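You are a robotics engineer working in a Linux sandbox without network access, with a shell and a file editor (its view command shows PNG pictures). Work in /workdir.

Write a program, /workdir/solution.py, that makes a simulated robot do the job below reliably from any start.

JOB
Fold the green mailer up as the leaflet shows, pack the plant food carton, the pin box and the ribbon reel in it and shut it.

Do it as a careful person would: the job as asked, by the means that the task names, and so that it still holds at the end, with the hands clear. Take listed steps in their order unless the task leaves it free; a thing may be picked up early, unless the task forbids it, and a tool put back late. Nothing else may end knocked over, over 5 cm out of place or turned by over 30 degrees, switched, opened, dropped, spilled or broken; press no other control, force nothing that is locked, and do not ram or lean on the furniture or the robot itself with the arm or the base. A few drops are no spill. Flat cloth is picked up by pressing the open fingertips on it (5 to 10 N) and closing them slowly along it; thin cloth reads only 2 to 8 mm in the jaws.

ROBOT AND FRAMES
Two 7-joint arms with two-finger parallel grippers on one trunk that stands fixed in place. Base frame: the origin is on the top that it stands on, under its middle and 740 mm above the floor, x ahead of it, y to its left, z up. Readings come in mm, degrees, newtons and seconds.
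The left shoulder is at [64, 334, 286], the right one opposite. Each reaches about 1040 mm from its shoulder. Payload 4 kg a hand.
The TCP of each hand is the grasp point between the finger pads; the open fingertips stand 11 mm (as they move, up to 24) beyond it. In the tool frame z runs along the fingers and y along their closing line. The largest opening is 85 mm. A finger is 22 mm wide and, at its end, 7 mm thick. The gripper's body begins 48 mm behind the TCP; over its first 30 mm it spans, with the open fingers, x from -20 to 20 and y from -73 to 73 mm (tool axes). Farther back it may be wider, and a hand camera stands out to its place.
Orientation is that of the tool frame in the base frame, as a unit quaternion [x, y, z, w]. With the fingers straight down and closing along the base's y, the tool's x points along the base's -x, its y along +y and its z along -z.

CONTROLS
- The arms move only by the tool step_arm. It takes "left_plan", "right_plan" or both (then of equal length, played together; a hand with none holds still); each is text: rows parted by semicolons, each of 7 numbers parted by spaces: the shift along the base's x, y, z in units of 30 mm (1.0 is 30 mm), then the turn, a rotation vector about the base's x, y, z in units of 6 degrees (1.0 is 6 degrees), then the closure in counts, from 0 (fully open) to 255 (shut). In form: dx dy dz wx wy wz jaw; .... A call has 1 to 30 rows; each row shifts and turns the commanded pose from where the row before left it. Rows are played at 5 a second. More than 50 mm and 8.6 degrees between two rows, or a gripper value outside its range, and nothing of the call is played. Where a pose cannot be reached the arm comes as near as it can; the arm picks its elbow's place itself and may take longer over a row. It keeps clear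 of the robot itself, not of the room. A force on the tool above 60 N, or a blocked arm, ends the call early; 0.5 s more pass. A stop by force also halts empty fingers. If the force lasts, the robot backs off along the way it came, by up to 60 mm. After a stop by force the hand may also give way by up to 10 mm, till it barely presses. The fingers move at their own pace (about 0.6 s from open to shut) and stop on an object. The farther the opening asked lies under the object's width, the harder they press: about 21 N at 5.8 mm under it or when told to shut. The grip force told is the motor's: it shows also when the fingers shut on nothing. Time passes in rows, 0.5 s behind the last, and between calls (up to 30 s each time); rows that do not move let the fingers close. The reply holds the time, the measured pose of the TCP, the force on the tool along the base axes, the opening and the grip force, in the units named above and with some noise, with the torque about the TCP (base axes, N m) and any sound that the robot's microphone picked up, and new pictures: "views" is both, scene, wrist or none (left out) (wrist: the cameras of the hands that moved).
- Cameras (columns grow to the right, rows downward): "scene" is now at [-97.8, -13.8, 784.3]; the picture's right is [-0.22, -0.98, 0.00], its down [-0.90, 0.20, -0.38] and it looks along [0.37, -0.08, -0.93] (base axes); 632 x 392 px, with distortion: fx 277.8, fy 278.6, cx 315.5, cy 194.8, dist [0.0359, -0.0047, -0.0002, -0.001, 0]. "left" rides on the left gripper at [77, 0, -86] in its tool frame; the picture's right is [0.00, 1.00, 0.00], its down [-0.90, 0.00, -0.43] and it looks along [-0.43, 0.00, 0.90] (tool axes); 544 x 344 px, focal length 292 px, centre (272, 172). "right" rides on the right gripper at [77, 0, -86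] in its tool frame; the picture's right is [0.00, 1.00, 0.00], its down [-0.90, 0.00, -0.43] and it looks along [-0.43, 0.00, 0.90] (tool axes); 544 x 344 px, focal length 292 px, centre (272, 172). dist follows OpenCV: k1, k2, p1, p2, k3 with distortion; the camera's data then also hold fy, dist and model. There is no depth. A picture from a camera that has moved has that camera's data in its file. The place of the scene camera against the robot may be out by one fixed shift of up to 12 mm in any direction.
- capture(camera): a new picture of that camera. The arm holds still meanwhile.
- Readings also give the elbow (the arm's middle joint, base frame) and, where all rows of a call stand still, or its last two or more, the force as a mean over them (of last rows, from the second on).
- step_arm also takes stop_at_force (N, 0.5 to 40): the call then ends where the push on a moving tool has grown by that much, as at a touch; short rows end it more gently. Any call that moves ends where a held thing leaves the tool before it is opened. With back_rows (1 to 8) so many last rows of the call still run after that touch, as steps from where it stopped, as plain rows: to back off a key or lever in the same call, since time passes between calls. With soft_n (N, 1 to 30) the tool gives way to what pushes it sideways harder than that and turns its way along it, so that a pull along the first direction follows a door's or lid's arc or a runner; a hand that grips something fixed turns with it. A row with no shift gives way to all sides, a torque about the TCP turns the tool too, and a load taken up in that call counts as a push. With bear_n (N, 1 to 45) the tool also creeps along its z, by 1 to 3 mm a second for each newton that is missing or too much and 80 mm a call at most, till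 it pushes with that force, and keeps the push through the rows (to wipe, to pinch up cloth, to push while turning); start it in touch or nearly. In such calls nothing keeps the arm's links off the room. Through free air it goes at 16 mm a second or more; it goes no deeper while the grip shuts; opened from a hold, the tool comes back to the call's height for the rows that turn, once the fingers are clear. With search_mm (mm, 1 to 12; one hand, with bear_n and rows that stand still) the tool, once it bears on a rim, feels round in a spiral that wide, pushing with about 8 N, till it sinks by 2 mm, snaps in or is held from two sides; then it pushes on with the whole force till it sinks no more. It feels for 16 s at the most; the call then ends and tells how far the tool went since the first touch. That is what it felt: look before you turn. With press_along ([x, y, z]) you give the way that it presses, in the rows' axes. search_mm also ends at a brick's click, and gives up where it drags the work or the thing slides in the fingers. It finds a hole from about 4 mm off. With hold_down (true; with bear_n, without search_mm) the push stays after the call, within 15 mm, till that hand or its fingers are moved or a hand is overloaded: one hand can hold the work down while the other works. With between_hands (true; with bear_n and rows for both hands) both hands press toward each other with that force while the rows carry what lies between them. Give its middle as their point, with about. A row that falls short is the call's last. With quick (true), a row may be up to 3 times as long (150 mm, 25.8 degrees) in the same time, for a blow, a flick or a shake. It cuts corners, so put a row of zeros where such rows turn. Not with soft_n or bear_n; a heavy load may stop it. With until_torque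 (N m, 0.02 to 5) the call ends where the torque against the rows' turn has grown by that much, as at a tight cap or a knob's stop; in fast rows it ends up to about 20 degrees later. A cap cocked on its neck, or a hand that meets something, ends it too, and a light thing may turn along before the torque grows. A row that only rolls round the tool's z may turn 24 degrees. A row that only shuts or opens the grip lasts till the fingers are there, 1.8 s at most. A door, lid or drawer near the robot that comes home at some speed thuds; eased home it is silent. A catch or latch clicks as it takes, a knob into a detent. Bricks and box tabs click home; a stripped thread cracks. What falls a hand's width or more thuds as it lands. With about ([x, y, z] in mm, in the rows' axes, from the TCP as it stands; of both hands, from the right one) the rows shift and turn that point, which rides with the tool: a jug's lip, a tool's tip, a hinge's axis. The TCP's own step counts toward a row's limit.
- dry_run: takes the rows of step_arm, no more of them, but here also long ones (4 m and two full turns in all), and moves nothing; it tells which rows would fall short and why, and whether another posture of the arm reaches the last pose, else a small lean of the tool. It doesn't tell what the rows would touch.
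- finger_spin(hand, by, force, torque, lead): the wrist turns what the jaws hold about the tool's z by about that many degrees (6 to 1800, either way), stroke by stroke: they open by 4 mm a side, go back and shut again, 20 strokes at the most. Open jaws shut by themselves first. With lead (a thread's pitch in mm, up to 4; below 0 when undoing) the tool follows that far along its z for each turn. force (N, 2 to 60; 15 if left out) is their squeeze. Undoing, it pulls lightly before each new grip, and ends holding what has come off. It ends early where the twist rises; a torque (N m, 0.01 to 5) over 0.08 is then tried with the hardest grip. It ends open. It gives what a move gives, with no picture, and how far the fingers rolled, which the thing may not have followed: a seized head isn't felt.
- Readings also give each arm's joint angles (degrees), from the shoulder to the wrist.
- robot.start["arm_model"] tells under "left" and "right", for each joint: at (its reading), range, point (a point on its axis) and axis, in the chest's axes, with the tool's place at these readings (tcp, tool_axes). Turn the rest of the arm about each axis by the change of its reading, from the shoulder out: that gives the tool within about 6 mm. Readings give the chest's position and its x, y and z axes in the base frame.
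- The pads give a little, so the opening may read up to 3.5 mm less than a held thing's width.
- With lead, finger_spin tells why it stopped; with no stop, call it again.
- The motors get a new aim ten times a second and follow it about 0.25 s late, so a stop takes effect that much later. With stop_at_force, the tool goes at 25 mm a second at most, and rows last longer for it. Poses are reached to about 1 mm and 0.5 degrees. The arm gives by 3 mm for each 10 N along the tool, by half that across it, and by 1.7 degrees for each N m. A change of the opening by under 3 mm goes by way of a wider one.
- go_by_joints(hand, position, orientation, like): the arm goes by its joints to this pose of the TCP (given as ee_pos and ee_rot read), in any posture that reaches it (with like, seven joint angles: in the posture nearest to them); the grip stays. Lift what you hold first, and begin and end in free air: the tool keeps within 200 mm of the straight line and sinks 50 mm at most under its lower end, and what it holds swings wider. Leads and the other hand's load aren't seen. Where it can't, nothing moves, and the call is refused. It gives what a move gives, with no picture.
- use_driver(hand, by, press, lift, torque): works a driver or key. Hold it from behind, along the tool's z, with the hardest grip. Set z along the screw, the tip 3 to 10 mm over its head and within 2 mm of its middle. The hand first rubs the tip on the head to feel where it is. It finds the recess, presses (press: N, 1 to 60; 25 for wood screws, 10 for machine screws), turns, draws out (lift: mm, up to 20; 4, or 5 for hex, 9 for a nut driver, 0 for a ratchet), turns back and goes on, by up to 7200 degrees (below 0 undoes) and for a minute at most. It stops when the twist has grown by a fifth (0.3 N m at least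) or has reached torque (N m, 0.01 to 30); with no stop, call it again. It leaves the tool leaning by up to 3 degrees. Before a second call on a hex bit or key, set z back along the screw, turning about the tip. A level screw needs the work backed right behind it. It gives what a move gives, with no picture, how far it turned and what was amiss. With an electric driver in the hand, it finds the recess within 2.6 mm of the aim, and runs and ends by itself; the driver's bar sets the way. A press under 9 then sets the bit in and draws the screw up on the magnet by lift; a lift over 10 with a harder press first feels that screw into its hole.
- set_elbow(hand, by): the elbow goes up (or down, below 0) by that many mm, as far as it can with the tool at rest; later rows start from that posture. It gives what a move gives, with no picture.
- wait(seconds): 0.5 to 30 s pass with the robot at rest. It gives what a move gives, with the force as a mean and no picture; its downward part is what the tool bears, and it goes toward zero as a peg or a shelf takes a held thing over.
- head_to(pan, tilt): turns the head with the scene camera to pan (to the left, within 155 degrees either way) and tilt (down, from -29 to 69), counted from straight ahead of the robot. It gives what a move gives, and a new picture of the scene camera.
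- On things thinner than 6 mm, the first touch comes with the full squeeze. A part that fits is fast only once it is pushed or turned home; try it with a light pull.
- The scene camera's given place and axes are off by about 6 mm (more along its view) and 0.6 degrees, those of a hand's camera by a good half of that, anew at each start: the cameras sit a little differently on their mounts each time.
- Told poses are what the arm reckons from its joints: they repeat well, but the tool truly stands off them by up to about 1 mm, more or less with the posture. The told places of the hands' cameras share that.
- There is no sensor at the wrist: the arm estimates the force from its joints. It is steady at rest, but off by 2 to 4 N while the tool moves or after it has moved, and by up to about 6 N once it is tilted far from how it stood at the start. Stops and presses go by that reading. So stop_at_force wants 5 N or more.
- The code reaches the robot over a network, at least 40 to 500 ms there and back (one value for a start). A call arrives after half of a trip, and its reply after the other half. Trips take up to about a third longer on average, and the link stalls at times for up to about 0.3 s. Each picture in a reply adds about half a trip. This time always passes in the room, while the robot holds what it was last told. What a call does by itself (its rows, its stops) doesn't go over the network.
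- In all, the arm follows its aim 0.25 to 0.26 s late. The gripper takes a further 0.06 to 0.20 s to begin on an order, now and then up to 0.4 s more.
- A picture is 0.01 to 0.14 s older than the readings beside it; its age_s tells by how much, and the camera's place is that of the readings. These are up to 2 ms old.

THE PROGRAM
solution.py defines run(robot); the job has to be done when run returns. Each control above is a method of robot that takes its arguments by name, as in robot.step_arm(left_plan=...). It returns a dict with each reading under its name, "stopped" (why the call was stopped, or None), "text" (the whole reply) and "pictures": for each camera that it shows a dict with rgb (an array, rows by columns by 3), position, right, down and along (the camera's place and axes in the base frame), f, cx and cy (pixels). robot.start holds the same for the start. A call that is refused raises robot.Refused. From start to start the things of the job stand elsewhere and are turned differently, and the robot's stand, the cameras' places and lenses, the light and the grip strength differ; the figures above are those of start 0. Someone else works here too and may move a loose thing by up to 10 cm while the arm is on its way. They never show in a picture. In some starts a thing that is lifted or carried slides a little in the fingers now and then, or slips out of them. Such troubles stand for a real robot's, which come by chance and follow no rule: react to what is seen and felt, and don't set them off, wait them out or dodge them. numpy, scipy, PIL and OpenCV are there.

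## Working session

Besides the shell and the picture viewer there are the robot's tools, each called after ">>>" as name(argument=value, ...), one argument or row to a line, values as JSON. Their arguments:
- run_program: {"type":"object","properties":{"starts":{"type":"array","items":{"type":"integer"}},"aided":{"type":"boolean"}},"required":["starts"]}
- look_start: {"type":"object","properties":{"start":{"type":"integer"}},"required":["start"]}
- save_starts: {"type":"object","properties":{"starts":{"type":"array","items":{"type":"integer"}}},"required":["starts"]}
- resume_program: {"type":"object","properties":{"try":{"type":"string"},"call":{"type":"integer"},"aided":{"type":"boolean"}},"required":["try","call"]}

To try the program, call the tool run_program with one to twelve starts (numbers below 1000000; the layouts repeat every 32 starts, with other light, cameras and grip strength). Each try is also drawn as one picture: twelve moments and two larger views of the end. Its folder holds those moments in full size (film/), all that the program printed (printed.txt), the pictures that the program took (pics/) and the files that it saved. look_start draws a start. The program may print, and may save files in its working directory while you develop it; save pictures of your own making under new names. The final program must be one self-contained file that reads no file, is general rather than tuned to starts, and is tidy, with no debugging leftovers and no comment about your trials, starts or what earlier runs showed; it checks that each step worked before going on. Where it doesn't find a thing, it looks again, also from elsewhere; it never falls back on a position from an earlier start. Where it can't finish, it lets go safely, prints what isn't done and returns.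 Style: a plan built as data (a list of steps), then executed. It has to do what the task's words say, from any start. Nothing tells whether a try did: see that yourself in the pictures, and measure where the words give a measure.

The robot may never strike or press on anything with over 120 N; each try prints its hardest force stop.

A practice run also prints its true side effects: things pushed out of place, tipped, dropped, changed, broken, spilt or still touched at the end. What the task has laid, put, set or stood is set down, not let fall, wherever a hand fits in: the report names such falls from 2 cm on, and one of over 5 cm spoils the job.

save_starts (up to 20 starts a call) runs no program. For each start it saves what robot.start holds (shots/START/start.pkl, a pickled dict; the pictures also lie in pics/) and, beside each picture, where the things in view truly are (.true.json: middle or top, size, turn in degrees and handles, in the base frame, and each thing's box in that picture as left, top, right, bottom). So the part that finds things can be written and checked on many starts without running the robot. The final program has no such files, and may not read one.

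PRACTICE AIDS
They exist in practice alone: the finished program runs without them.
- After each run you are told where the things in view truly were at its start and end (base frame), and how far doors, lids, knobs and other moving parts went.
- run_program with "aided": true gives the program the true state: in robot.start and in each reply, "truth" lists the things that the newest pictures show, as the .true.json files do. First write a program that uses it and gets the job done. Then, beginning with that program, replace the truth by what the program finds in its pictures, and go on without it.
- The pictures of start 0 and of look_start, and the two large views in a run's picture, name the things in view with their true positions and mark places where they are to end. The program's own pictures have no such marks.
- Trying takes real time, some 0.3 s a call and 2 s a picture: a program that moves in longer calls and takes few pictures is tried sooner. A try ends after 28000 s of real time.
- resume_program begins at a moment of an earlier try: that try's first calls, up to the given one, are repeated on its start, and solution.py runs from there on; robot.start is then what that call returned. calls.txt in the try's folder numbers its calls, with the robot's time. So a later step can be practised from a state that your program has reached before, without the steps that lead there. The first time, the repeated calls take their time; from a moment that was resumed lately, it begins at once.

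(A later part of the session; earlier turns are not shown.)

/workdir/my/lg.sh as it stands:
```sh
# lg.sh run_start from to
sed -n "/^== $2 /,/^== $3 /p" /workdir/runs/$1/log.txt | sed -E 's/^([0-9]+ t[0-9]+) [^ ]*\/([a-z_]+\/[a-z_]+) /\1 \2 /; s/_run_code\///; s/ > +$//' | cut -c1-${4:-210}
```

>>> run_program(
  starts=[3201,3202,3204,3205,3208,3209,3212,3213,3216,3218,3219,3220],
)

```text
start 3201: the program ran to its end; ended at 831 s after 498 calls; force stops 0; side effects: none; picture: runs/056_start3201/film.png
truly, at the start (base frame, mm): green mailer middle [179.0, -11.0, 2.0], turned 101.0 degrees; green mailer inside top [175.0, -12.0, 3.0], turned 101.0 degrees; pin box middle [329.0, 94.0, 8.0], turned -80.0 degrees; ribbon reel middle [253.0, 281.0, 8.0], turned 44.0 degrees; green mailer right front ear middle [244.0, 119.0, 2.0], turned to -0.0 degrees (shut 90.0, open 0.0); green mailer front wall middle [268.0, 6.0, 2.0], turned to 0.0 degrees (shut 90.0, open 0.0); green mailer left front ear middle [289.0, -107.0, 2.0], turned to -0.0 degrees (shut 90.0, open 0.0); green mailer right outer wall middle [154.0, 114.0, 2.0], turned to -0.0 degrees (shut 90.0, open 0.0); green mailer left inner wall middle [218.0, -210.0, 2.0], turned to 0.0 degrees (shut 90.0, open 0.0); green mailer right wall top middle [147.0, 152.0, 2.0], turned to 0.0 degrees (shut 90.0, open 0.0); green mailer right inner wall middle [139.0, 188.0, 2.0], turned to 0.0 degrees (shut 90.0, open 0.0); green mailer left wall top middle [211.0, -174.0, 2.0], turned to 0.0 degrees (shut 90.0, open 0.0); green mailer left outer wall middle [203.0, -137.0, 2.0], turned to -0.0 degrees (shut 90.0, open 0.0)
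truly, at the end (base frame, mm): green mailer middle [239.0, 36.0, 2.0], turned 92.0 degrees; plant food carton middle [241.0, 35.0, 11.0], turned -178.0 degrees
truly, parts that move: green mailer right front ear turns from 90 (shut) to 0 (open) degrees: -0 at the start, -25.6 to 159.1 on the way, 89.5 at the end; green mailer front wall turns from 90 (shut) to 0 (open) degrees: 0 at the start, 0 to 145.8 on the way, 89.1 at the end; green mailer left front ear turns from 90 (shut) to 0 (open) degrees: -0 at the start, -25.6 to 158.6 on the way, 89.5 at the end; green mailer right outer wall turns from 90 (shut) to 0 (open) degrees: -0 at the start, -0.1 to 90.4 on the way, 89.6 at the end; green mailer left inner wall turns from 90 (shut) to 0 (open) degrees: 0 at the start, 0 to 123.9 on the way, 91.8 at the end; green mailer right wall top turns from 90 (shut) to 0 (open) degrees: 0 at the start, -0.1 to 91.1 on the way, 86.7 at the end; green mailer right inner wall turns from 90 (shut) to 0 (open) degrees: 0 at the start, 0 to 124.7 on the way, 92.7 at the end; green mailer left wall top turns from 90 (shut) to 0 (open) degrees: 0 at the start, 0 to 87.8 on the way, 87.6 at the end
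pack the plant food carton: the plant food carton is not in the fingers
Not done: shut the lid; take the hands away

start 3202: the program ran to its end; ended at 653 s after 385 calls; force stops 0; side effects: none; picture: runs/056_start3202/film.png
truly, at the start (base frame, mm): green mailer middle [226.0, -25.0, 2.0], turned 108.0 degrees; plant food carton middle [264.0, -346.0, 8.0], turned 118.0 degrees; green mailer inside top [223.0, -26.0, 3.0], turned 108.0 degrees; pin box middle [206.0, 395.0, 8.0], turned 125.0 degrees; ribbon reel middle [217.0, 263.0, 8.0], turned 122.0 degrees; green mailer left front ear middle [347.0, -108.0, 2.0], turned to -0.0 degrees (shut 90.0, open 0.0); green mailer front wall middle [313.0, 3.0, 2.0], turned to 0.0 degrees (shut 90.0, open 0.0); green mailer left outer wall middle [265.0, -147.0, 2.0], turned to -0.0 degrees (shut 90.0, open 0.0); green mailer left wall top middle [276.0, -183.0, 2.0], turned to 0.0 degrees (shut 90.0, open 0.0); green mailer left inner wall middle [288.0, -218.0, 2.0], turned to 0.0 degrees (shut 90.0, open 0.0); green mailer right front ear middle [277.0, 112.0, 2.0], turned to -0.0 degrees (shut 90.0, open 0.0); green mailer left back ear middle [176.0, -161.0, 2.0], turned to 0.0 degrees (shut 90.0, open 0.0); green mailer right wall top middle [176.0, 133.0, 2.0], turned to 0.0 degrees (shut 90.0, open 0.0); green mailer right inner wall middle [165.0, 169.0, 2.0], turned to 0.0 degrees (shut 90.0, open 0.0); green mailer right outer wall middle [188.0, 97.0, 2.0], turned to -0.0 degrees (shut 90.0, open 0.0); green mailer back wall middle [139.0, -52.0, 2.0], turned to -0.0 degrees (shut 90.0, open 0.0)
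truly, at the end (base frame, mm): green mailer middle [240.0, 31.0, 2.0], turned 89.0 degrees
truly, parts that move: green mailer left front ear turns from 90 (shut) to 0 (open) degrees: -0 at the start, -25.1 to 158.9 on the way, 89.5 at the end; green mailer front wall turns from 90 (shut) to 0 (open) degrees: 0 at the start, 0 to 145.6 on the way, 86.2 at the end; green mailer left outer wall turns from 90 (shut) to 0 (open) degrees: -0 at the start, -0.1 to 90.4 on the way, 89.6 at the end; green mailer left wall top turns from 90 (shut) to 0 (open) degrees: 0 at the start, 0 to 90.6 on the way, 88.2 at the end; green mailer left inner wall turns from 90 (shut) to 0 (open) degrees: 0 at the start, 0 to 125.4 on the way, 91.2 at the end; green mailer right front ear turns from 90 (shut) to 0 (open) degrees: -0 at the start, -25.1 to 160.2 on the way, 89.5 at the end; green mailer left back ear turns from 90 (shut) to 0 (open) degrees: 0 at the start, 0 to 159.4 on the way, 89.5 at the end; green mailer right wall top turns from 90 (shut) to 0 (open) degrees: 0 at the start, -0.1 to 94 on the way, 88.2 at the end
The mailer is folded, packed and shut.

start 3204: the program ran to its end; ended at 961 s after 429 calls; force stops 0; side effects: none; picture: runs/056_start3204/film.png
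truly, at the start (base frame, mm): green mailer middle [77.0, 152.0, 2.0], turned -87.0 degrees; plant food carton middle [274.0, 437.0, 8.0], turned 3.0 degrees; green mailer inside top [81.0, 153.0, 3.0], turned -87.0 degrees; pin box middle [16.0, -197.0, 8.0], turned -39.0 degrees; ribbon reel middle [221.0, -61.0, 8.0], turned -45.0 degrees; green mailer right lid wing middle [263.0, 56.0, 2.0], turned to 0.0 degrees (shut 90.0, open 0.0); green mailer tuck flap middle [343.0, 169.0, 2.0], turned to -0.0 degrees (shut 90.0, open 0.0); envelope box middle [570.0, 650.0, 40.0], turned -96.0 degrees; green mailer lid middle [257.0, 163.0, 2.0], turned to -0.0 degrees (shut 90.0, open 0.0); green mailer right back ear middle [173.0, 43.0, 2.0], turned to 0.0 degrees (shut 90.0, open 0.0); leaflet middle [522.0, 275.0, 133.0], turned -83.0 degrees; green mailer back wall middle [168.0, 158.0, 2.0], turned to -0.0 degrees (shut 90.0, open 0.0); green mailer left lid wing middle [250.0, 271.0, 2.0], turned to 0.0 degrees (shut 90.0, open 0.0); green mailer right wall top middle [87.0, -13.0, 2.0], turned to 0.0 degrees (shut 90.0, open 0.0); green mailer right outer wall middle [85.0, 25.0, 2.0], turned to -0.0 degrees (shut 90.0, open 0.0); green mailer right inner wall middle [89.0, -50.0, 2.0], turned to 0.0 degrees (shut 90.0, open 0.0)
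truly, at the end (base frame, mm): green mailer middle [246.0, 32.0, 2.0], turned 91.0 degrees; leaflet middle [527.0, 300.0, 133.0], turned -80.0 degrees; envelope box middle [570.0, 650.0, 40.0], turned -96.0 degrees; tape roll middle [560.0, -250.0, 24.0], turned -90.0 degrees
truly, parts that move: green mailer right lid wing turns from 90 (shut) to 0 (open) degrees: 0 at the start, 0 to 172 on the way, 95.2 at the end; green mailer tuck flap turns from 90 (shut) to 0 (open) degrees: -0 at the start, -0 to 106.5 on the way, 82.8 at the end; green mailer lid turns from 90 (shut) to 0 (open) degrees: -0 at the start, -15.1 to 95.8 on the way, 95.8 at the end; green mailer right back ear turns from 90 (shut) to 0 (open) degrees: 0 at the start, -0.1 to 159.2 on the way, 89.5 at the end; green mailer back wall turns from 90 (shut) to 0 (open) degrees: -0 at the start, -0.2 to 87.4 on the way, 84.2 at the end; green mailer left lid wing turns from 90 (shut) to 0 (open) degrees: 0 at the start, 0 to 172 on the way, 94.8 at the end; green mailer right wall top turns from 90 (shut) to 0 (open) degrees: 0 at the start, 0 to 93.9 on the way, 87.5 at the end; green mailer right outer wall turns from 90 (shut) to 0 (open) degrees: -0 at the start, -0.1 to 90.4 on the way, 89.6 at the end
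The mailer is folded, packed and shut.

start 3205: the program ran to its end; ended at 879 s after 496 calls; force stops 0; side effects: none; picture: runs/056_start3205/film.png
truly, at the start (base frame, mm): green mailer middle [280.0, -165.0, 2.0], turned 98.0 degrees; plant food carton middle [207.0, -521.0, 8.0], turned -33.0 degrees; green mailer inside top [276.0, -166.0, 3.0], turned 98.0 degrees; pin box middle [91.0, 104.0, 8.0], turned 81.0 degrees; ribbon reel middle [154.0, 202.0, 8.0], turned -60.0 degrees; green mailer right front ear middle [353.0, -39.0, 2.0], turned to -0.0 degrees (shut 90.0, open 0.0); green mailer right outer wall middle [263.0, -38.0, 2.0], turned to -0.0 degrees (shut 90.0, open 0.0); green mailer right wall top middle [258.0, -1.0, 2.0], turned to 0.0 degrees (shut 90.0, open 0.0); green mailer front wall middle [370.0, -153.0, 2.0], turned to 0.0 degrees (shut 90.0, open 0.0); green mailer right inner wall middle [252.0, 36.0, 2.0], turned to 0.0 degrees (shut 90.0, open 0.0); green mailer right back ear middle [176.0, -63.0, 2.0], turned to 0.0 degrees (shut 90.0, open 0.0); green mailer left inner wall middle [308.0, -366.0, 2.0], turned to 0.0 degrees (shut 90.0, open 0.0); green mailer left wall top middle [303.0, -329.0, 2.0], turned to 0.0 degrees (shut 90.0, open 0.0); green mailer back wall middle [190.0, -178.0, 2.0], turned to -0.0 degrees (shut 90.0, open 0.0); green mailer left front ear middle [385.0, -267.0, 2.0], turned to -0.0 degrees (shut 90.0, open 0.0); green mailer left outer wall middle [298.0, -292.0, 2.0], turned to -0.0 degrees (shut 90.0, open 0.0)
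truly, at the end (base frame, mm): green mailer middle [235.0, 39.0, 2.0], turned 94.0 degrees; plant food carton middle [236.0, 39.0, 11.0], turned 4.0 degrees
truly, parts that move: green mailer right front ear turns from 90 (shut) to 0 (open) degrees: -0 at the start, -25.2 to 160.4 on the way, 89.5 at the end; green mailer right outer wall turns from 90 (shut) to 0 (open) degrees: -0 at the start, -0.1 to 90.4 on the way, 89.6 at the end; green mailer right wall top turns from 90 (shut) to 0 (open) degrees: 0 at the start, 0 to 92.3 on the way, 86.9 at the end; green mailer front wall turns from 90 (shut) to 0 (open) degrees: 0 at the start, 0 to 145.7 on the way, 87.6 at the end; green mailer right inner wall turns from 90 (shut) to 0 (open) degrees: 0 at the start, 0 to 126.5 on the way, 92.5 at the end; green mailer right back ear turns from 90 (shut) to 0 (open) degrees: 0 at the start, 0 to 159.7 on the way, 89.5 at the end; green mailer left inner wall turns from 90 (shut) to 0 (open) degrees: 0 at the start, 0 to 123.5 on the way, 91.2 at the end; green mailer left wall top turns from 90 (shut) to 0 (open) degrees: 0 at the start, 0 to 89.6 on the way, 89.2 at the end
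Not done: shut the lid; take the hands away

start 3208: the program ran to its end; ended at 755 s after 408 calls; force stops 0; side effects: none; picture: runs/056_start3208/film.png
truly, at the start (base frame, mm): green mailer middle [122.0, -160.0, 2.0], turned -99.0 degrees; plant food carton middle [177.0, 154.0, 8.0], turned -5.0 degrees; green mailer inside top [126.0, -161.0, 3.0], turned -99.0 degrees; pin box middle [198.0, -422.0, 8.0], turned -63.0 degrees; ribbon reel middle [86.0, -553.0, 8.0], turned 118.0 degrees; leaflet middle [527.0, -270.0, 133.0], turned -109.0 degrees; green mailer tuck flap middle [385.0, -202.0, 2.0], turned to -0.0 degrees (shut 90.0, open 0.0); green mailer left lid wing middle [317.0, -82.0, 2.0], turned to 0.0 degrees (shut 90.0, open 0.0); green mailer lid middle [301.0, -189.0, 2.0], turned to -0.0 degrees (shut 90.0, open 0.0); green mailer right lid wing middle [284.0, -295.0, 2.0], turned to 0.0 degrees (shut 90.0, open 0.0); tape roll middle [610.0, -600.0, 24.0], turned -90.0 degrees; green mailer left back ear middle [229.0, -61.0, 2.0], turned to 0.0 degrees (shut 90.0, open 0.0); green mailer right back ear middle [193.0, -288.0, 2.0], turned to 0.0 degrees (shut 90.0, open 0.0); green mailer back wall middle [212.0, -174.0, 2.0], turned to -0.0 degrees (shut 90.0, open 0.0); green mailer right inner wall middle [91.0, -361.0, 2.0], turned to 0.0 degrees (shut 90.0, open 0.0); green mailer right wall top middle [96.0, -324.0, 2.0], turned to 0.0 degrees (shut 90.0, open 0.0)
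truly, at the end (base frame, mm): green mailer middle [243.0, 34.0, 2.0], turned 91.0 degrees; leaflet middle [527.0, -270.0, 133.0], turned -109.0 degrees; envelope box middle [620.0, 300.0, 40.0], turned -96.0 degrees; tape roll middle [610.0, -600.0, 24.0], turned -90.0 degrees
truly, parts that move: green mailer tuck flap turns from 90 (shut) to 0 (open) degrees: -0 at the start, -0 to 96.8 on the way, 82.3 at the end; green mailer left lid wing turns from 90 (shut) to 0 (open) degrees: 0 at the start, -0.9 to 172 on the way, 94.3 at the end; green mailer lid turns from 90 (shut) to 0 (open) degrees: -0 at the start, -14.2 to 96.2 on the way, 96.2 at the end; green mailer right lid wing turns from 90 (shut) to 0 (open) degrees: 0 at the start, -2.4 to 172 on the way, 94.1 at the end; green mailer left back ear turns from 90 (shut) to 0 (open) degrees: 0 at the start, 0 to 159 on the way, 89.5 at the end; green mailer right back ear turns from 90 (shut) to 0 (open) degrees: 0 at the start, 0 to 160.1 on the way, 89.5 at the end; green mailer back wall turns from 90 (shut) to 0 (open) degrees: -0 at the start, -0.1 to 89.7 on the way, 83.6 at the end; green mailer right inner wall turns from 90 (shut) to 0 (open) degrees: 0 at the start, 0 to 127.7 on the way, 95.2 at the end
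The mailer is folded, packed and shut.

start 3209: the program ran to its end; ended at 711 s after 421 calls; force stops 0; side effects: none; picture: runs/056_start3209/film.png
truly, at the start (base frame, mm): green mailer middle [233.0, -23.0, 2.0], turned 109.0 degrees; plant food carton middle [260.0, -382.0, 8.0], turned -154.0 degrees; green mailer inside top [230.0, -25.0, 3.0], turned 109.0 degrees; pin box middle [35.0, 201.0, 8.0], turned 176.0 degrees; ribbon reel middle [164.0, 289.0, 8.0], turned 128.0 degrees; green mailer right front ear middle [281.0, 115.0, 2.0], turned to -0.0 degrees (shut 90.0, open 0.0); green mailer left front ear middle [356.0, -103.0, 2.0], turned to -0.0 degrees (shut 90.0, open 0.0); green mailer left inner wall middle [299.0, -216.0, 2.0], turned to 0.0 degrees (shut 90.0, open 0.0); green mailer left wall top middle [287.0, -180.0, 2.0], turned to 0.0 degrees (shut 90.0, open 0.0); green mailer left outer wall middle [275.0, -144.0, 2.0], turned to -0.0 degrees (shut 90.0, open 0.0); green mailer front wall middle [319.0, 6.0, 2.0], turned to 0.0 degrees (shut 90.0, open 0.0); green mailer left back ear middle [186.0, -161.0, 2.0], turned to 0.0 degrees (shut 90.0, open 0.0); green mailer right wall top middle [180.0, 133.0, 2.0], turned to 0.0 degrees (shut 90.0, open 0.0); green mailer right outer wall middle [192.0, 98.0, 2.0], turned to -0.0 degrees (shut 90.0, open 0.0); green mailer right inner wall middle [168.0, 169.0, 2.0], turned to 0.0 degrees (shut 90.0, open 0.0); green mailer back wall middle [147.0, -53.0, 2.0], turned to -0.0 degrees (shut 90.0, open 0.0)
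truly, at the end (base frame, mm): green mailer middle [242.0, 31.0, 2.0], turned 92.0 degrees
truly, parts that move: green mailer right front ear turns from 90 (shut) to 0 (open) degrees: -0 at the start, -23 to 159.8 on the way, 89.5 at the end; green mailer left front ear turns from 90 (shut) to 0 (open) degrees: -0 at the start, -23 to 159.2 on the way, 89.5 at the end; green mailer left inner wall turns from 90 (shut) to 0 (open) degrees: 0 at the start, 0 to 124.6 on the way, 92 at the end; green mailer left wall top turns from 90 (shut) to 0 (open) degrees: 0 at the start, 0 to 88 on the way, 87.4 at the end; green mailer left outer wall turns from 90 (shut) to 0 (open) degrees: -0 at the start, -0.1 to 90.4 on the way, 89.6 at the end; green mailer front wall turns from 90 (shut) to 0 (open) degrees: 0 at the start, 0 to 144.9 on the way, 85.7 at the end; green mailer left back ear turns from 90 (shut) to 0 (open) degrees: 0 at the start, 0 to 159.4 on the way, 89.5 at the end; green mailer right wall top turns from 90 (shut) to 0 (open) degrees: 0 at the start, 0 to 90.1 on the way, 85.1 at the end
make room on the bench: stopped in row 8 (left hand): the held thing left the tool; the commanded pose is now the measured one
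The mailer is folded, packed and shut.

start 3212: the program ran to its end; ended at 660 s after 399 calls; force stops 0; side effects: none; picture: runs/056_start3212/film.png
truly, at the start (base frame, mm): green mailer middle [244.0, 109.0, 2.0], turned 71.0 degrees; plant food carton middle [259.0, -309.0, 8.0], turned -102.0 degrees; green mailer inside top [240.0, 110.0, 3.0], turned 71.0 degrees; pin box middle [260.0, 429.0, 8.0], turned 59.0 degrees; ribbon reel middle [397.0, 261.0, 8.0], turned -141.0 degrees; green mailer front wall middle [330.0, 79.0, 2.0], turned to 0.0 degrees (shut 90.0, open 0.0); green mailer left front ear middle [291.0, -29.0, 2.0], turned to -0.0 degrees (shut 90.0, open 0.0); green mailer right front ear middle [367.0, 188.0, 2.0], turned to -0.0 degrees (shut 90.0, open 0.0); green mailer left outer wall middle [202.0, -12.0, 2.0], turned to -0.0 degrees (shut 90.0, open 0.0); green mailer left wall top middle [190.0, -48.0, 2.0], turned to 0.0 degrees (shut 90.0, open 0.0); green mailer left inner wall middle [177.0, -83.0, 2.0], turned to 0.0 degrees (shut 90.0, open 0.0); green mailer right outer wall middle [286.0, 230.0, 2.0], turned to -0.0 degrees (shut 90.0, open 0.0); green mailer back wall middle [158.0, 139.0, 2.0], turned to -0.0 degrees (shut 90.0, open 0.0); green mailer left back ear middle [122.0, 29.0, 2.0], turned to 0.0 degrees (shut 90.0, open 0.0); green mailer right inner wall middle [311.0, 301.0, 2.0], turned to 0.0 degrees (shut 90.0, open 0.0); green mailer right wall top middle [299.0, 265.0, 2.0], turned to 0.0 degrees (shut 90.0, open 0.0)
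truly, at the end (base frame, mm): green mailer middle [241.0, 32.0, 2.0], turned 91.0 degrees
truly, parts that move: green mailer front wall turns from 90 (shut) to 0 (open) degrees: 0 at the start, 0 to 145.5 on the way, 86.1 at the end; green mailer left front ear turns from 90 (shut) to 0 (open) degrees: -0 at the start, -24.8 to 159.6 on the way, 89.5 at the end; green mailer right front ear turns from 90 (shut) to 0 (open) degrees: -0 at the start, -24.8 to 160.7 on the way, 89.5 at the end; green mailer left outer wall turns from 90 (shut) to 0 (open) degrees: -0 at the start, -0.1 to 90.5 on the way, 89.6 at the end; green mailer left wall top turns from 90 (shut) to 0 (open) degrees: 0 at the start, 0 to 88.6 on the way, 87.6 at the end; green mailer left inner wall turns from 90 (shut) to 0 (open) degrees: 0 at the start, 0 to 125.3 on the way, 91.8 at the end; green mailer right outer wall turns from 90 (shut) to 0 (open) degrees: -0 at the start, -0.1 to 90.4 on the way, 89.6 at the end; green mailer back wall turns from 90 (shut) to 0 (open) degrees: -0 at the start, -0.1 to 89.2 on the way, 86 at the end
The mailer is folded, packed and shut.

start 3213: the program ran to its end; ended at 613 s after 394 calls; force stops 0; side effects: none; picture: runs/056_start3213/film.png
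truly, at the start (base frame, mm): green mailer middle [302.0, 46.0, 2.0], turned 101.0 degrees; plant food carton middle [280.0, -257.0, 8.0], turned 113.0 degrees; green mailer inside top [298.0, 46.0, 3.0], turned 101.0 degrees; pin box middle [234.0, 349.0, 8.0], turned 159.0 degrees; ribbon reel middle [385.0, 280.0, 8.0], turned -112.0 degrees; green mailer left front ear middle [412.0, -50.0, 2.0], turned to -0.0 degrees (shut 90.0, open 0.0); green mailer left wall top middle [333.0, -117.0, 2.0], turned to 0.0 degrees (shut 90.0, open 0.0); green mailer left outer wall middle [326.0, -79.0, 2.0], turned to -0.0 degrees (shut 90.0, open 0.0); green mailer left inner wall middle [340.0, -153.0, 2.0], turned to 0.0 degrees (shut 90.0, open 0.0); green mailer front wall middle [391.0, 63.0, 2.0], turned to 0.0 degrees (shut 90.0, open 0.0); green mailer left back ear middle [235.0, -84.0, 2.0], turned to 0.0 degrees (shut 90.0, open 0.0); green mailer back wall middle [212.0, 29.0, 2.0], turned to -0.0 degrees (shut 90.0, open 0.0); green mailer right front ear middle [368.0, 176.0, 2.0], turned to -0.0 degrees (shut 90.0, open 0.0); green mailer left lid wing middle [145.0, -93.0, 2.0], turned to 0.0 degrees (shut 90.0, open 0.0); green mailer right outer wall middle [278.0, 172.0, 2.0], turned to -0.0 degrees (shut 90.0, open 0.0); green mailer right inner wall middle [263.0, 246.0, 2.0], turned to 0.0 degrees (shut 90.0, open 0.0)
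truly, at the end (base frame, mm): green mailer middle [245.0, 31.0, 2.0], turned 91.0 degrees
truly, parts that move: green mailer left front ear turns from 90 (shut) to 0 (open) degrees: -0 at the start, -23.7 to 160 on the way, 89.5 at the end; green mailer left wall top turns from 90 (shut) to 0 (open) degrees: 0 at the start, 0 to 88.1 on the way, 86.6 at the end; green mailer left outer wall turns from 90 (shut) to 0 (open) degrees: -0 at the start, -0.1 to 90.5 on the way, 89.6 at the end; green mailer left inner wall turns from 90 (shut) to 0 (open) degrees: 0 at the start, 0 to 124.3 on the way, 92.8 at the end; green mailer front wall turns from 90 (shut) to 0 (open) degrees: 0 at the start, 0 to 145.2 on the way, 85.8 at the end; green mailer left back ear turns from 90 (shut) to 0 (open) degrees: 0 at the start, 0 to 160.2 on the way, 89.5 at the end; green mailer back wall turns from 90 (shut) to 0 (open) degrees: -0 at the start, -0 to 89.3 on the way, 84.9 at the end; green mailer right front ear turns from 90 (shut) to 0 (open) degrees: -0 at the start, -23.7 to 161.2 on the way, 89.5 at the end
The mailer is folded, packed and shut.

start 3216: the program ran to its end; ended at 770 s after 416 calls; force stops 0; side effects: none; picture: runs/056_start3216/film.png
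truly, at the start (base frame, mm): green mailer middle [164.0, -141.0, 2.0], turned 57.0 degrees; plant food carton middle [181.0, -430.0, 8.0], turned -157.0 degrees; green mailer inside top [161.0, -139.0, 3.0], turned 57.0 degrees; pin box middle [182.0, 142.0, 8.0], turned -27.0 degrees; ribbon reel middle [20.0, 192.0, 8.0], turned 69.0 degrees; green mailer left front ear middle [178.0, -286.0, 2.0], turned to -0.0 degrees (shut 90.0, open 0.0); green mailer right front ear middle [302.0, -92.0, 2.0], turned to -0.0 degrees (shut 90.0, open 0.0); green mailer right inner wall middle [274.0, 30.0, 2.0], turned to 0.0 degrees (shut 90.0, open 0.0); green mailer front wall middle [241.0, -190.0, 2.0], turned to 0.0 degrees (shut 90.0, open 0.0); green mailer right wall top middle [254.0, -1.0, 2.0], turned to 0.0 degrees (shut 90.0, open 0.0); green mailer right outer wall middle [233.0, -33.0, 2.0], turned to -0.0 degrees (shut 90.0, open 0.0)
truly, at the end (base frame, mm): green mailer middle [244.0, 31.0, 2.0], turned 91.0 degrees
truly, parts that move: green mailer left front ear turns from 90 (shut) to 0 (open) degrees: -0 at the start, -26.5 to 159.9 on the way, 89.5 at the end; green mailer right front ear turns from 90 (shut) to 0 (open) degrees: -0 at the start, -26.5 to 160.7 on the way, 89.5 at the end; green mailer right inner wall turns from 90 (shut) to 0 (open) degrees: 0 at the start, 0 to 125.8 on the way, 92 at the end; green mailer front wall turns from 90 (shut) to 0 (open) degrees: 0 at the start, 0 to 146.1 on the way, 86.6 at the end; green mailer right wall top turns from 90 (shut) to 0 (open) degrees: 0 at the start, -0.3 to 92.7 on the way, 87.4 at the end; green mailer right outer wall turns from 90 (shut) to 0 (open) degrees: -0 at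 the start, -0.1 to 90.5 on the way, 89.6 at the end; green mailer left wall top turns from 90 (shut) to 0 (open) degrees: 0 at the start, 0 to 89.2 on the way, 87.1 at the end; green mailer left inner wall turns from 90 (shut) to 0 (open) degrees: 0 at the start, 0 to 124.8 on the way, 92.3 at the end
make room on the bench: stopped in row 12 (right hand): the held thing left the tool; the commanded pose is now the measured one
The mailer is folded, packed and shut.

start 3218: the program ran to its end; ended at 819 s after 410 calls; force stops 0; side effects: none; picture: runs/056_start3218/film.png
truly, at the start (base frame, mm): green mailer middle [289.0, -157.0, 2.0], turned 110.0 degrees; plant food carton middle [262.0, -545.0, 8.0], turned 119.0 degrees; green mailer inside top [285.0, -158.0, 3.0], turned 110.0 degrees; pin box middle [335.0, 81.0, 8.0], turned -29.0 degrees; ribbon reel middle [148.0, 205.0, 8.0], turned -44.0 degrees; green mailer left inner wall middle [360.0, -347.0, 2.0], turned to 0.0 degrees (shut 90.0, open 0.0); green mailer left wall top middle [347.0, -312.0, 2.0], turned to 0.0 degrees (shut 90.0, open 0.0); green mailer left outer wall middle [334.0, -277.0, 2.0], turned to -0.0 degrees (shut 90.0, open 0.0); green mailer left front ear middle [413.0, -234.0, 2.0], turned to -0.0 degrees (shut 90.0, open 0.0); green mailer left back ear middle [245.0, -296.0, 2.0], turned to 0.0 degrees (shut 90.0, open 0.0); green mailer front wall middle [374.0, -125.0, 2.0], turned to 0.0 degrees (shut 90.0, open 0.0); green mailer right front ear middle [333.0, -18.0, 2.0], turned to -0.0 degrees (shut 90.0, open 0.0); green mailer left lid wing middle [157.0, -320.0, 2.0], turned to 0.0 degrees (shut 90.0, open 0.0); green mailer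 back wall middle [204.0, -189.0, 2.0], turned to -0.0 degrees (shut 90.0, open 0.0); green mailer right outer wall middle [245.0, -37.0, 2.0], turned to -0.0 degrees (shut 90.0, open 0.0)
truly, at the end (base frame, mm): green mailer middle [242.0, 31.0, 2.0], turned 89.0 degrees
truly, parts that move: green mailer left inner wall turns from 90 (shut) to 0 (open) degrees: 0 at the start, 0 to 123.3 on the way, 90.8 at the end; green mailer left wall top turns from 90 (shut) to 0 (open) degrees: 0 at the start, 0 to 90.2 on the way, 88.6 at the end; green mailer left outer wall turns from 90 (shut) to 0 (open) degrees: -0 at the start, -0.1 to 90.7 on the way, 89.5 at the end; green mailer left front ear turns from 90 (shut) to 0 (open) degrees: -0 at the start, -18.8 to 158.4 on the way, 89.5 at the end; green mailer left back ear turns from 90 (shut) to 0 (open) degrees: 0 at the start, 0 to 158.3 on the way, 89.4 at the end; green mailer front wall turns from 90 (shut) to 0 (open) degrees: 0 at the start, 0 to 143.4 on the way, 85 at the end; green mailer right front ear turns from 90 (shut) to 0 (open) degrees: -0 at the start, -18.8 to 160.7 on the way, 89.5 at the end; green mailer left lid wing turns from 90 (shut) to 0 (open) degrees: 0 at the start, 0 to 172 on the way, 94.6 at the end
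The mailer is folded, packed and shut.

start 3219: the program ran to its end; ended at 825 s after 449 calls; force stops 0; side effects: none; picture: runs/056_start3219/film.png
truly, at the start (base frame, mm): green mailer middle [177.0, -71.0, 2.0], turned 125.0 degrees; plant food carton middle [50.0, -564.0, 8.0], turned 22.0 degrees; green mailer inside top [174.0, -74.0, 3.0], turned 125.0 degrees; pin box middle [245.0, 139.0, 8.0], turned 158.0 degrees; ribbon reel middle [23.0, 200.0, 8.0], turned 80.0 degrees; green mailer front wall middle [252.0, -19.0, 2.0], turned to 0.0 degrees (shut 90.0, open 0.0); green mailer left front ear middle [317.0, -114.0, 2.0], turned to -0.0 degrees (shut 90.0, open 0.0); green mailer right front ear middle [185.0, 74.0, 2.0], turned to -0.0 degrees (shut 90.0, open 0.0); green mailer left outer wall middle [251.0, -176.0, 2.0], turned to -0.0 degrees (shut 90.0, open 0.0); green mailer left wall top middle [272.0, -207.0, 2.0], turned to 0.0 degrees (shut 90.0, open 0.0); green mailer left inner wall middle [294.0, -238.0, 2.0], turned to 0.0 degrees (shut 90.0, open 0.0); green mailer right outer wall middle [104.0, 34.0, 2.0], turned to -0.0 degrees (shut 90.0, open 0.0); green mailer right wall top middle [83.0, 65.0, 2.0], turned to 0.0 degrees (shut 90.0, open 0.0); green mailer back wall middle [103.0, -123.0, 2.0], turned to -0.0 degrees (shut 90.0, open 0.0); green mailer left back ear middle [170.0, -217.0, 2.0], turned to 0.0 degrees (shut 90.0, open 0.0); green mailer right inner wall middle [61.0, 95.0, 2.0], turned to 0.0 degrees (shut 90.0, open 0.0)
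truly, at the end (base frame, mm): green mailer middle [243.0, 33.0, 2.0], turned 90.0 degrees
truly, parts that move: green mailer front wall turns from 90 (shut) to 0 (open) degrees: 0 at the start, 0 to 145 on the way, 85.9 at the end; green mailer left front ear turns from 90 (shut) to 0 (open) degrees: -0 at the start, -23.4 to 160 on the way, 89.5 at the end; green mailer right front ear turns from 90 (shut) to 0 (open) degrees: -0 at the start, -23.4 to 159.1 on the way, 89.5 at the end; green mailer left outer wall turns from 90 (shut) to 0 (open) degrees: -0 at the start, -0.1 to 90.5 on the way, 89.6 at the end; green mailer left wall top turns from 90 (shut) to 0 (open) degrees: 0 at the start, 0 to 88.4 on the way, 86 at the end; green mailer left inner wall turns from 90 (shut) to 0 (open) degrees: 0 at the start, 0 to 124.2 on the way, 93.4 at the end; green mailer right outer wall turns from 90 (shut) to 0 (open) degrees: -0 at the start, -0.1 to 90.4 on the way, 89.6 at the end; green mailer right wall top turns from 90 (shut) to 0 (open) degrees: 0 at the start, 0 to 90.9 on the way, 85.9 at the end
pack the plant food carton: stopped in row 11 (right hand): the held thing left the tool; the commanded pose is now the measured one
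pack the plant food carton: stopped in row 11 (right hand): the held thing left the tool; the commanded pose is now the measured one
The mailer is folded, packed and shut.

start 3220: the program ran to its end; ended at 841 s after 437 calls; force stops 0; side effects: none; picture: runs/056_start3220/film.png
truly, at the start (base frame, mm): green mailer middle [140.0, 149.0, 2.0], turned -63.0 degrees; plant food carton middle [299.0, 421.0, 8.0], turned 167.0 degrees; green mailer inside top [144.0, 151.0, 3.0], turned -63.0 degrees; pin box middle [211.0, -168.0, 8.0], turned -125.0 degrees; ribbon reel middle [94.0, -125.0, 8.0], turned 112.0 degrees; envelope box middle [620.0, 600.0, 40.0], turned -96.0 degrees; green mailer right back ear middle [273.0, 88.0, 2.0], turned to 0.0 degrees (shut 90.0, open 0.0); green mailer right lid wing middle [350.0, 137.0, 2.0], turned to 0.0 degrees (shut 90.0, open 0.0); leaflet middle [558.0, 190.0, 133.0], turned -83.0 degrees; green mailer right inner wall middle [234.0, -31.0, 2.0], turned to 0.0 degrees (shut 90.0, open 0.0); green mailer right wall top middle [217.0, 2.0, 2.0], turned to 0.0 degrees (shut 90.0, open 0.0); green mailer right outer wall middle [199.0, 36.0, 2.0], turned to -0.0 degrees (shut 90.0, open 0.0); green mailer lid middle [301.0, 232.0, 2.0], turned to -0.0 degrees (shut 90.0, open 0.0); green mailer back wall middle [221.0, 191.0, 2.0], turned to -0.0 degrees (shut 90.0, open 0.0); green mailer right front ear middle [114.0, 6.0, 2.0], turned to -0.0 degrees (shut 90.0, open 0.0); green mailer tuck flap middle [377.0, 272.0, 2.0], turned to -0.0 degrees (shut 90.0, open 0.0)
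truly, at the end (base frame, mm): green mailer middle [244.0, 32.0, 2.0], turned 90.0 degrees; leaflet middle [558.0, 190.0, 133.0], turned -83.0 degrees; envelope box middle [620.0, 600.0, 40.0], turned -96.0 degrees; tape roll middle [610.0, -300.0, 24.0], turned -90.0 degrees
truly, parts that move: green mailer right back ear turns from 90 (shut) to 0 (open) degrees: 0 at the start, 0 to 160 on the way, 89.5 at the end; green mailer right lid wing turns from 90 (shut) to 0 (open) degrees: 0 at the start, -1.5 to 172 on the way, 94.4 at the end; green mailer right inner wall turns from 90 (shut) to 0 (open) degrees: 0 at the start, 0 to 124.4 on the way, 91.7 at the end; green mailer right wall top turns from 90 (shut) to 0 (open) degrees: 0 at the start, 0 to 93.5 on the way, 87.7 at the end; green mailer right outer wall turns from 90 (shut) to 0 (open) degrees: -0 at the start, -0.1 to 90.4 on the way, 89.6 at the end; green mailer lid turns from 90 (shut) to 0 (open) degrees: -0 at the start, -15 to 94.8 on the way, 94.8 at the end; green mailer back wall turns from 90 (shut) to 0 (open) degrees: -0 at the start, -0 to 88.2 on the way, 85.5 at the end; green mailer right front ear turns from 90 (shut) to 0 (open) degrees: -0 at the start, -24.3 to 159.2 on the way, 89.5 at the end
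The mailer is folded, packed and shut.
```

View /workdir/runs/056_start3201/film.png

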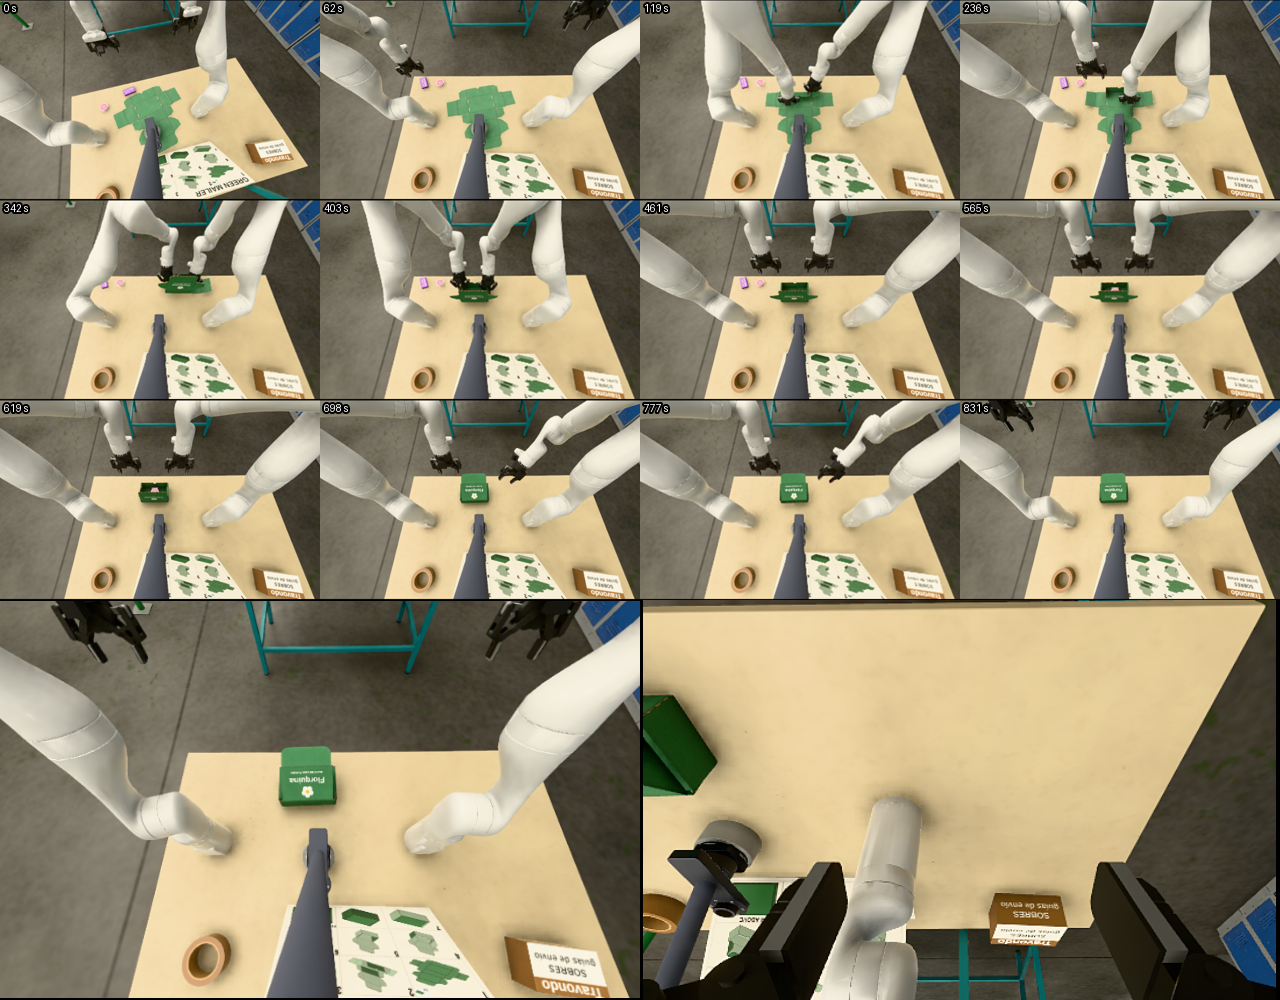

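```bash
cd /workdir && cp solution.py my/final_056.py; for s in 3201 3205; do ls runs/056_start$s/pics/*.png | tail -26 | xargs -n1 basename | tr '\n' ' '; echo; done; cat my/sheet.py
```

```text
397_left.png 398_right.png 401_scene.png 402_left.png 403_right.png 409_scene.png 410_left.png 411_right.png 417_scene.png 418_left.png 419_right.png 433_scene.png 434_left.png 435_right.png 451_scene.png 452_left.png 453_right.png 476_scene.png 477_left.png 478_right.png 501_scene.png 502_left.png 503_right.png 525_scene.png 526_left.png 527_right.png 
396_left.png 397_right.png 400_scene.png 401_left.png 402_right.png 408_scene.png 409_left.png 410_right.png 416_scene.png 417_left.png 418_right.png 431_scene.png 432_left.png 433_right.png 450_scene.png 451_left.png 452_right.png 474_scene.png 475_left.png 476_right.png 497_scene.png 498_left.png 499_right.png 520_scene.png 521_left.png 522_right.png 
import sys
from PIL import Image
def sheet(paths,out,cols=3,scale=1.0):
    ims=[Image.open(p).convert('RGB') for p in paths]
    ims=[i.resize((int(i.width*scale),int(i.height*scale)),Image.LANCZOS) for i in ims]
    w=max(i.width for i in ims);h=max(i.height for i in ims)
    rows=(len(ims)+cols-1)//cols
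    S=Image.new('RGB',(w*cols,h*rows))
    for k,i in enumerate(ims): S.paste(i,((k%cols)*w,(k//cols)*h))
    S.save(out)
if __name__=='__main__':
    sheet(sys.argv[4:],sys.argv[1],int(sys.argv[2]),float(sys.argv[3]))
```

```bash
cd /workdir && python3 my/sheet.py my/a.png 3 0.8 runs/056_start3201/pics/{433_scene,434_left,435_right,451_scene,452_left,453_right}.png runs/056_start3205/pics/{431_scene,432_left,433_right,450_scene,451_left,452_right}.png; tail -3 runs/056_start3201/calls.txt; ls runs/056_start3201; for s in 0 3 23 10 6 7; do echo $s; sh my/lg.sh 055_start$s 22 24 190 | grep -v " J \|travel\|keep_hold" | cut -d' ' -f3- ; done
```

```text
496 826.0 s step_arm
497 829.0 s step_arm
498 830.7 s go_by_joints
calls.txt
film
film.png
pics
printed.txt
solution.py
0
fold the tuck flap (call 356, cpu 15)
fold_tuck | l (25,77,214) F(-1,-2,-4) w3 | (r F(0,3,21)) >  T=6  
fold_tuck | l (24,75,192) F(4,-2,4) w3 | (r F(0,3,20)) >  @pla=242,36,11,-178,0 @pin=242,36,27,2,0 @rib=241,36,43,108,0 T=78 L=-15  
fold_tuck | l (25,16,251) F(0,-1,0) w30 | (r F(1,3,20)) >  T=40 L=0  
FIT 0.85 (239,33,92) err[-1.8, -1.1, -0.3] BW=90/84 L=-10/-0 T=47/40 LIW=93/90 RW=102/98
shut the lid (call 372, cpu 16)
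shut_lid | l (11,100,172) F(1,-1,0) w0 | (r F(1,3,19))
shut_lid | l (9,45,170) F(0,2,2) w20 | (r F(1,3,19)) >  L=20 BW=88  
shut_lid | l (10,-39,136) F(0,1,2) w56 | (r F(2,2,19)) >  @gre=244,35,2,90,0 @pla=245,37,11,-180,0 @pin=245,37,27,0,0 @rib=244,37,43,106,0 T=46 L=50  
shut_lid | l (10,-23,111) F(2,-5,2) w54 | (r F(2,2,19)) >  T=96 L=63  
shut_lid | l (10,-28,95) F(0,-4,0) w53 | (r F(2,3,20)) >  L=74  
shut_lid | l (9,-25,79) F(2,-3,4) w53 | (r F(2,3,20)) >  L=88 T=89  
shut_lid | l (9,-25,74) F(2,-2,5) w54 | (r F(2,3,20)) >  L=92 T=86  
shut_lid | l (9,-23,97) F(0,2,-2) w51 >  L=84 T=91 BW=84 stopped in row 1 (left hand): the held thing left the tool; the commanded pose is now the measured one 
shut_lid/after_stop | l (10,-24,100) F(0,0,0) w52 | r (-128,0,51) F(3,3,23) w85
shut_lid | l (10,-40,71) F(0,1,2) w0 | (r F(3,2,23)) >  L=96 T=82  
shut_lid | l (10,-39,131) F(0,1,-1) w0 | (r F(3,3,23))
shut_lid/let_go | r (-129,1,89) F(3,2,-1) w81 >  @pla=244,35,11,-180,0  
FIT 0.80 (241,35,90) err[-1.7, 1.5, 0.5] BW=87/84 L=91/96 LOW=93/90 RW=102/98
take the hands away (call 391, cpu 17)
3
fold the tuck flap (call 368, cpu 16)
fold_tuck | l (25,75,213) F(-2,-3,0) w3 | (r F(-4,3,20)) >  T=6  
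fold_tuck | l (25,73,192) F(0,-4,6) w3 | (r F(-2,3,20)) >  @gre=242,30,2,92,0 @pla=242,29,11,-178,0 @pin=243,29,27,-177,0 @rib=243,28,43,12,0 T=77 L=-14  
fold_tuck | l (25,14,252) F(-3,-1,0) w30 | (r F(-2,4,20)) >  T=40 L=2  
FIT 0.89 (240,29,92) err[-2.4, -1.3, -0.2] BW=88/84 L=-5/2 T=46/40 LIW=94/91 ROW=93/90 RW=102/98
shut the lid (call 384, cpu 16)
shut_lid | l (10,100,171) F(-2,-3,0) w0 | (r F(-2,3,20))
shut_lid | l (10,45,170) F(-1,1,2) w20 | (r F(-2,3,20)) >  L=21 BW=88  
shut_lid | l (10,-40,137) F(-2,-1,1) w55 | (r F(-1,3,20)) >  @gre=244,31,2,91,0 @pla=245,30,11,-179,0 @pin=246,30,27,-178,0 @rib=245,29,43,11,0 T=42 L=51  
shut_lid | l (10,-24,111) F(-2,-5,3) w53 | (r F(-1,3,19)) >  T=93 L=64  
shut_lid | l (10,-29,95) F(-1,-4,3) w53 | (r F(-1,3,19)) >  L=74  
shut_lid | l (9,-25,78) F(0,-2,4) w53 | (r F(-1,3,19)) >  L=89 T=88  
shut_lid | l (9,-25,72) F(0,-1,3) w52 | (r F(-1,3,20)) >  L=95 T=83  
shut_lid | l (10,-24,101) F(-2,0,-2) w52 | (r F(-1,3,20))
shut_lid | l (10,-40,71) F(-3,-1,0) w0 | (r F(-1,3,19))
shut_lid | l (10,-40,130) F(-1,-3,-1) w0 | (r F(-1,3,20))
shut_lid/let_go | r (-128,0,92) F(0,2,0) w80
 BW=84
FIT 0.80 (242,31,91) err[-2.0, 0.9, 0.6] BW=87/84 L=90/96 T=88/83 LOW=92/90 LIW=94/91 RW=102/98
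take the hands away (call 402, cpu 17)
23
fold the tuck flap (call 372, cpu 23)
fold_tuck | l (25,76,214) F(1,-2,2) w3 | (r F(0,1,21)) >  T=7  
fold_tuck | l (25,75,191) F(3,0,6) w3 | (r F(1,2,19)) >  @pla=241,29,11,1,0 T=78 L=-15  
fold_tuck | l (25,16,251) F(0,1,-1) w30 | (r F(1,2,19)) >  T=41 L=1  
FIT 0.82 (240,29,91) err[-1.0, -2.0, 0.3] BW=89/84 L=-5/1 T=46/41 LIW=94/91 ROW=93/90 RWT=89/85 RW=101/98
shut the lid (call 388, cpu 23)
shut_lid | l (10,99,172) F(-2,1,2) w0 | (r F(1,1,19))
shut_lid | l (10,45,169) F(0,3,3) w20 | (r F(1,1,19)) >  L=21 BW=88  
shut_lid | l (10,-39,136) F(2,0,2) w55 | (r F(1,1,18)) >  @pin=244,30,27,-179,0 T=43 L=51  
shut_lid | l (10,-22,111) F(2,-3,5) w53 | (r F(1,0,19)) >  T=107 L=54  
shut_lid | l (10,-28,95) F(1,-2,3) w53 | (r F(1,0,18)) >  L=63  
shut_lid | l (9,-25,77) F(0,-3,7) w52 | (r F(1,0,18)) >  L=88 T=89  
shut_lid | l (9,-25,72) F(-1,0,6) w52 | (r F(1,0,18)) >  L=94 T=84  
shut_lid | l (10,-24,100) F(1,-2,2) w52 | (r F(1,0,18))
shut_lid | l (10,-40,71) F(1,-1,4) w0 | (r F(1,0,18))
shut_lid | l (10,-40,130) F(1,-1,1) w0 | (r F(1,0,18))
shut_lid/let_go | r (-128,2,91) F(1,-1,-4) w80
 BW=85
FIT 0.78 (240,30,91) err[-1.5, -1.2, -0.1] BW=88/85 L=88/95 RWT=89/85 RW=101/98
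take the hands away (call 406, cpu 24)
10
fold the tuck flap (call 383, cpu 19)
fold_tuck | l (25,77,213) F(-3,-4,-1) w3 | (r F(-1,1,17)) >  T=7  
fold_tuck | l (24,73,191) F(-1,-3,4) w3 | (r F(-1,2,17)) >  T=77 L=-14  
fold_tuck | l (24,14,251) F(0,-2,-1) w30 | (r F(0,2,17)) >  T=40 L=2  
FIT 0.89 (239,28,91) err[-1.1, -1.0, -0.1] L=-2/2 T=48/40 LIW=95/91
shut the lid (call 398, cpu 19)
shut_lid | l (11,100,171) F(-1,-2,-1) w0 | (r F(-1,1,20))
shut_lid | l (10,46,169) F(0,1,-1) w20 | (r F(0,1,20)) >  L=21 BW=88  
shut_lid | l (10,-39,136) F(0,-1,0) w55 | (r F(-1,1,20)) >  T=43 L=50  
shut_lid | l (10,-23,110) F(1,-5,2) w53 | (r F(0,1,19)) >  T=105 L=54  
shut_lid | l (10,-29,95) F(1,-4,2) w53 | (r F(0,1,19)) >  L=64  
shut_lid | l (9,-25,78) F(1,-5,3) w54 | (r F(0,2,18)) >  L=85 T=92 LIW=91  
shut_lid | l (10,-25,72) F(-1,-3,4) w53 | (r F(0,2,18)) >  L=92 T=87  
shut_lid | l (11,-24,100) F(-2,0,0) w52 | (r F(-1,2,18))
shut_lid | l (10,-40,71) F(-1,-2,1) w0 | (r F(-1,2,18))
shut_lid | l (10,-39,130) F(-1,-1,-1) w0 | (r F(-1,2,18))
shut_lid/let_go | r (-126,1,91) F(0,1,-2) w80
FIT 0.84 (239,29,91) err[-1.2, -0.1, -0.1] BW=89/86 L=89/93 LWT=91/88 LIW=95/91
take the hands away (call 418, cpu 20)
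6
fold the tuck flap (call 420, cpu 22)
fold_tuck | l (25,77,213) F(-2,0,0) w3 | (r F(-1,3,19)) >  @pin=244,30,27,-179,0 T=7  
fold_tuck | l (24,74,192) F(3,-2,3) w3 | (r F(-3,2,19)) >  @pin=242,30,27,-179,0 T=77 L=-14  
fold_tuck | l (25,16,251) F(0,0,-1) w30 | (r F(-2,2,20)) >  T=41 L=1  
FIT 0.90 (239,29,92) err[-2.1, -0.7, 0.5] T=36/41 LIW=95/91
shut the lid (call 435, cpu 23)
shut_lid | l (10,100,172) F(-1,1,0) w0 | (r F(0,2,18))
shut_lid | l (10,45,169) F(-1,3,1) w20 | (r F(-1,2,19)) >  L=20 BW=88  
shut_lid | l (10,-39,136) F(-2,0,0) w56 | (r F(0,2,19)) >  @gre=244,31,2,90,0 @pla=245,31,11,0,0 @pin=245,31,27,180,0 @rib=245,31,43,-69,0 T=44 L=51  
shut_lid | l (11,-24,111) F(1,-3,1) w54 | (r F(0,1,19)) >  @pin=245,31,27,-180,0 T=94 L=64  
shut_lid | l (10,-29,94) F(-1,-2,1) w53 | (r F(1,2,19)) >  L=75  
shut_lid | l (10,-26,78) F(-1,-1,4) w54 | (r F(0,2,19)) >  L=88 T=89  
shut_lid | l (9,-26,73) F(-2,-2,4) w54 | (r F(0,2,19)) >  L=93 T=85  
shut_lid | l (10,-24,98) F(-1,1,-1) w52 >  L=88 T=89 stopped in row 1 (left hand): the held thing left the tool; the commanded pose is now the measured one 
shut_lid/after_stop | l (10,-24,100) F(-1,2,0) w52 | r (-126,0,50) F(-1,2,23) w85
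shut_lid | l (10,-40,71) F(-2,2,1) w0 | (r F(-1,2,22)) >  L=96 T=83  
shut_lid | l (10,-39,130) F(-2,1,-1) w0 | (r F(-1,2,22))
shut_lid/let_go | r (-127,1,90) F(0,-1,-2) w80
 BW=84 @lea=575,-80,133,-106,0
FIT 0.76 (241,30,90) err[-2.0, -0.9, 0.3] BW=87/84 L=90/96 LWT=91/88 LIW=95/91
take the hands away (call 455, cpu 24)
7
fold the tuck flap (call 383, cpu 19)
fold_tuck | l (25,77,213) F(-3,-3,0) w3 | (r F(-2,3,20)) >  T=7  
fold_tuck | l (24,73,192) F(-3,-1,5) w3 | (r F(-1,3,19)) >  T=77 L=-14  
fold_tuck | l (25,15,251) F(-2,-1,0) w30 | (r F(0,3,19)) >  T=41 L=2  
FIT 0.87 (240,30,93) err[-1.6, -0.7, 0.9] BW=87/84 L=-4/2 T=49/41
shut the lid (call 398, cpu 20)
shut_lid | l (10,100,172) F(-2,-1,1) w0 | (r F(0,3,19))
shut_lid | l (10,45,169) F(0,1,2) w20 | (r F(0,3,19)) >  L=19 BW=89  
shut_lid | l (10,-39,136) F(-1,0,2) w55 | (r F(1,4,19)) >  @gre=244,32,2,91,0 T=43 L=51  
shut_lid | l (10,-24,111) F(-2,-5,6) w52 | (r F(1,4,19)) >  T=93 L=64  
shut_lid | l (9,-28,95) F(-2,-3,2) w52 | (r F(1,4,19)) >  T=97 L=70  
shut_lid | l (9,-25,77) F(-3,-2,4) w52 | (r F(-1,3,19)) >  L=89 T=88  
shut_lid | l (9,-24,71) F(-2,-2,3) w52 | (r F(-1,3,20)) >  L=95 T=84  
shut_lid | l (11,-24,100) F(0,-1,1) w52 | (r F(-1,4,20))
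shut_lid | l (10,-40,71) F(-2,0,3) w0 | (r F(-1,4,20))
shut_lid | l (10,-40,130) F(-2,-1,0) w0 | (r F(-1,4,20))
shut_lid/let_go | r (-126,0,91) F(-1,1,0) w80
 BW=84
FIT 0.84 (242,31,92) err[-1.7, -1.4, -0.3] BW=87/84 L=87/96
take the hands away (call 417, cpu 20)
```

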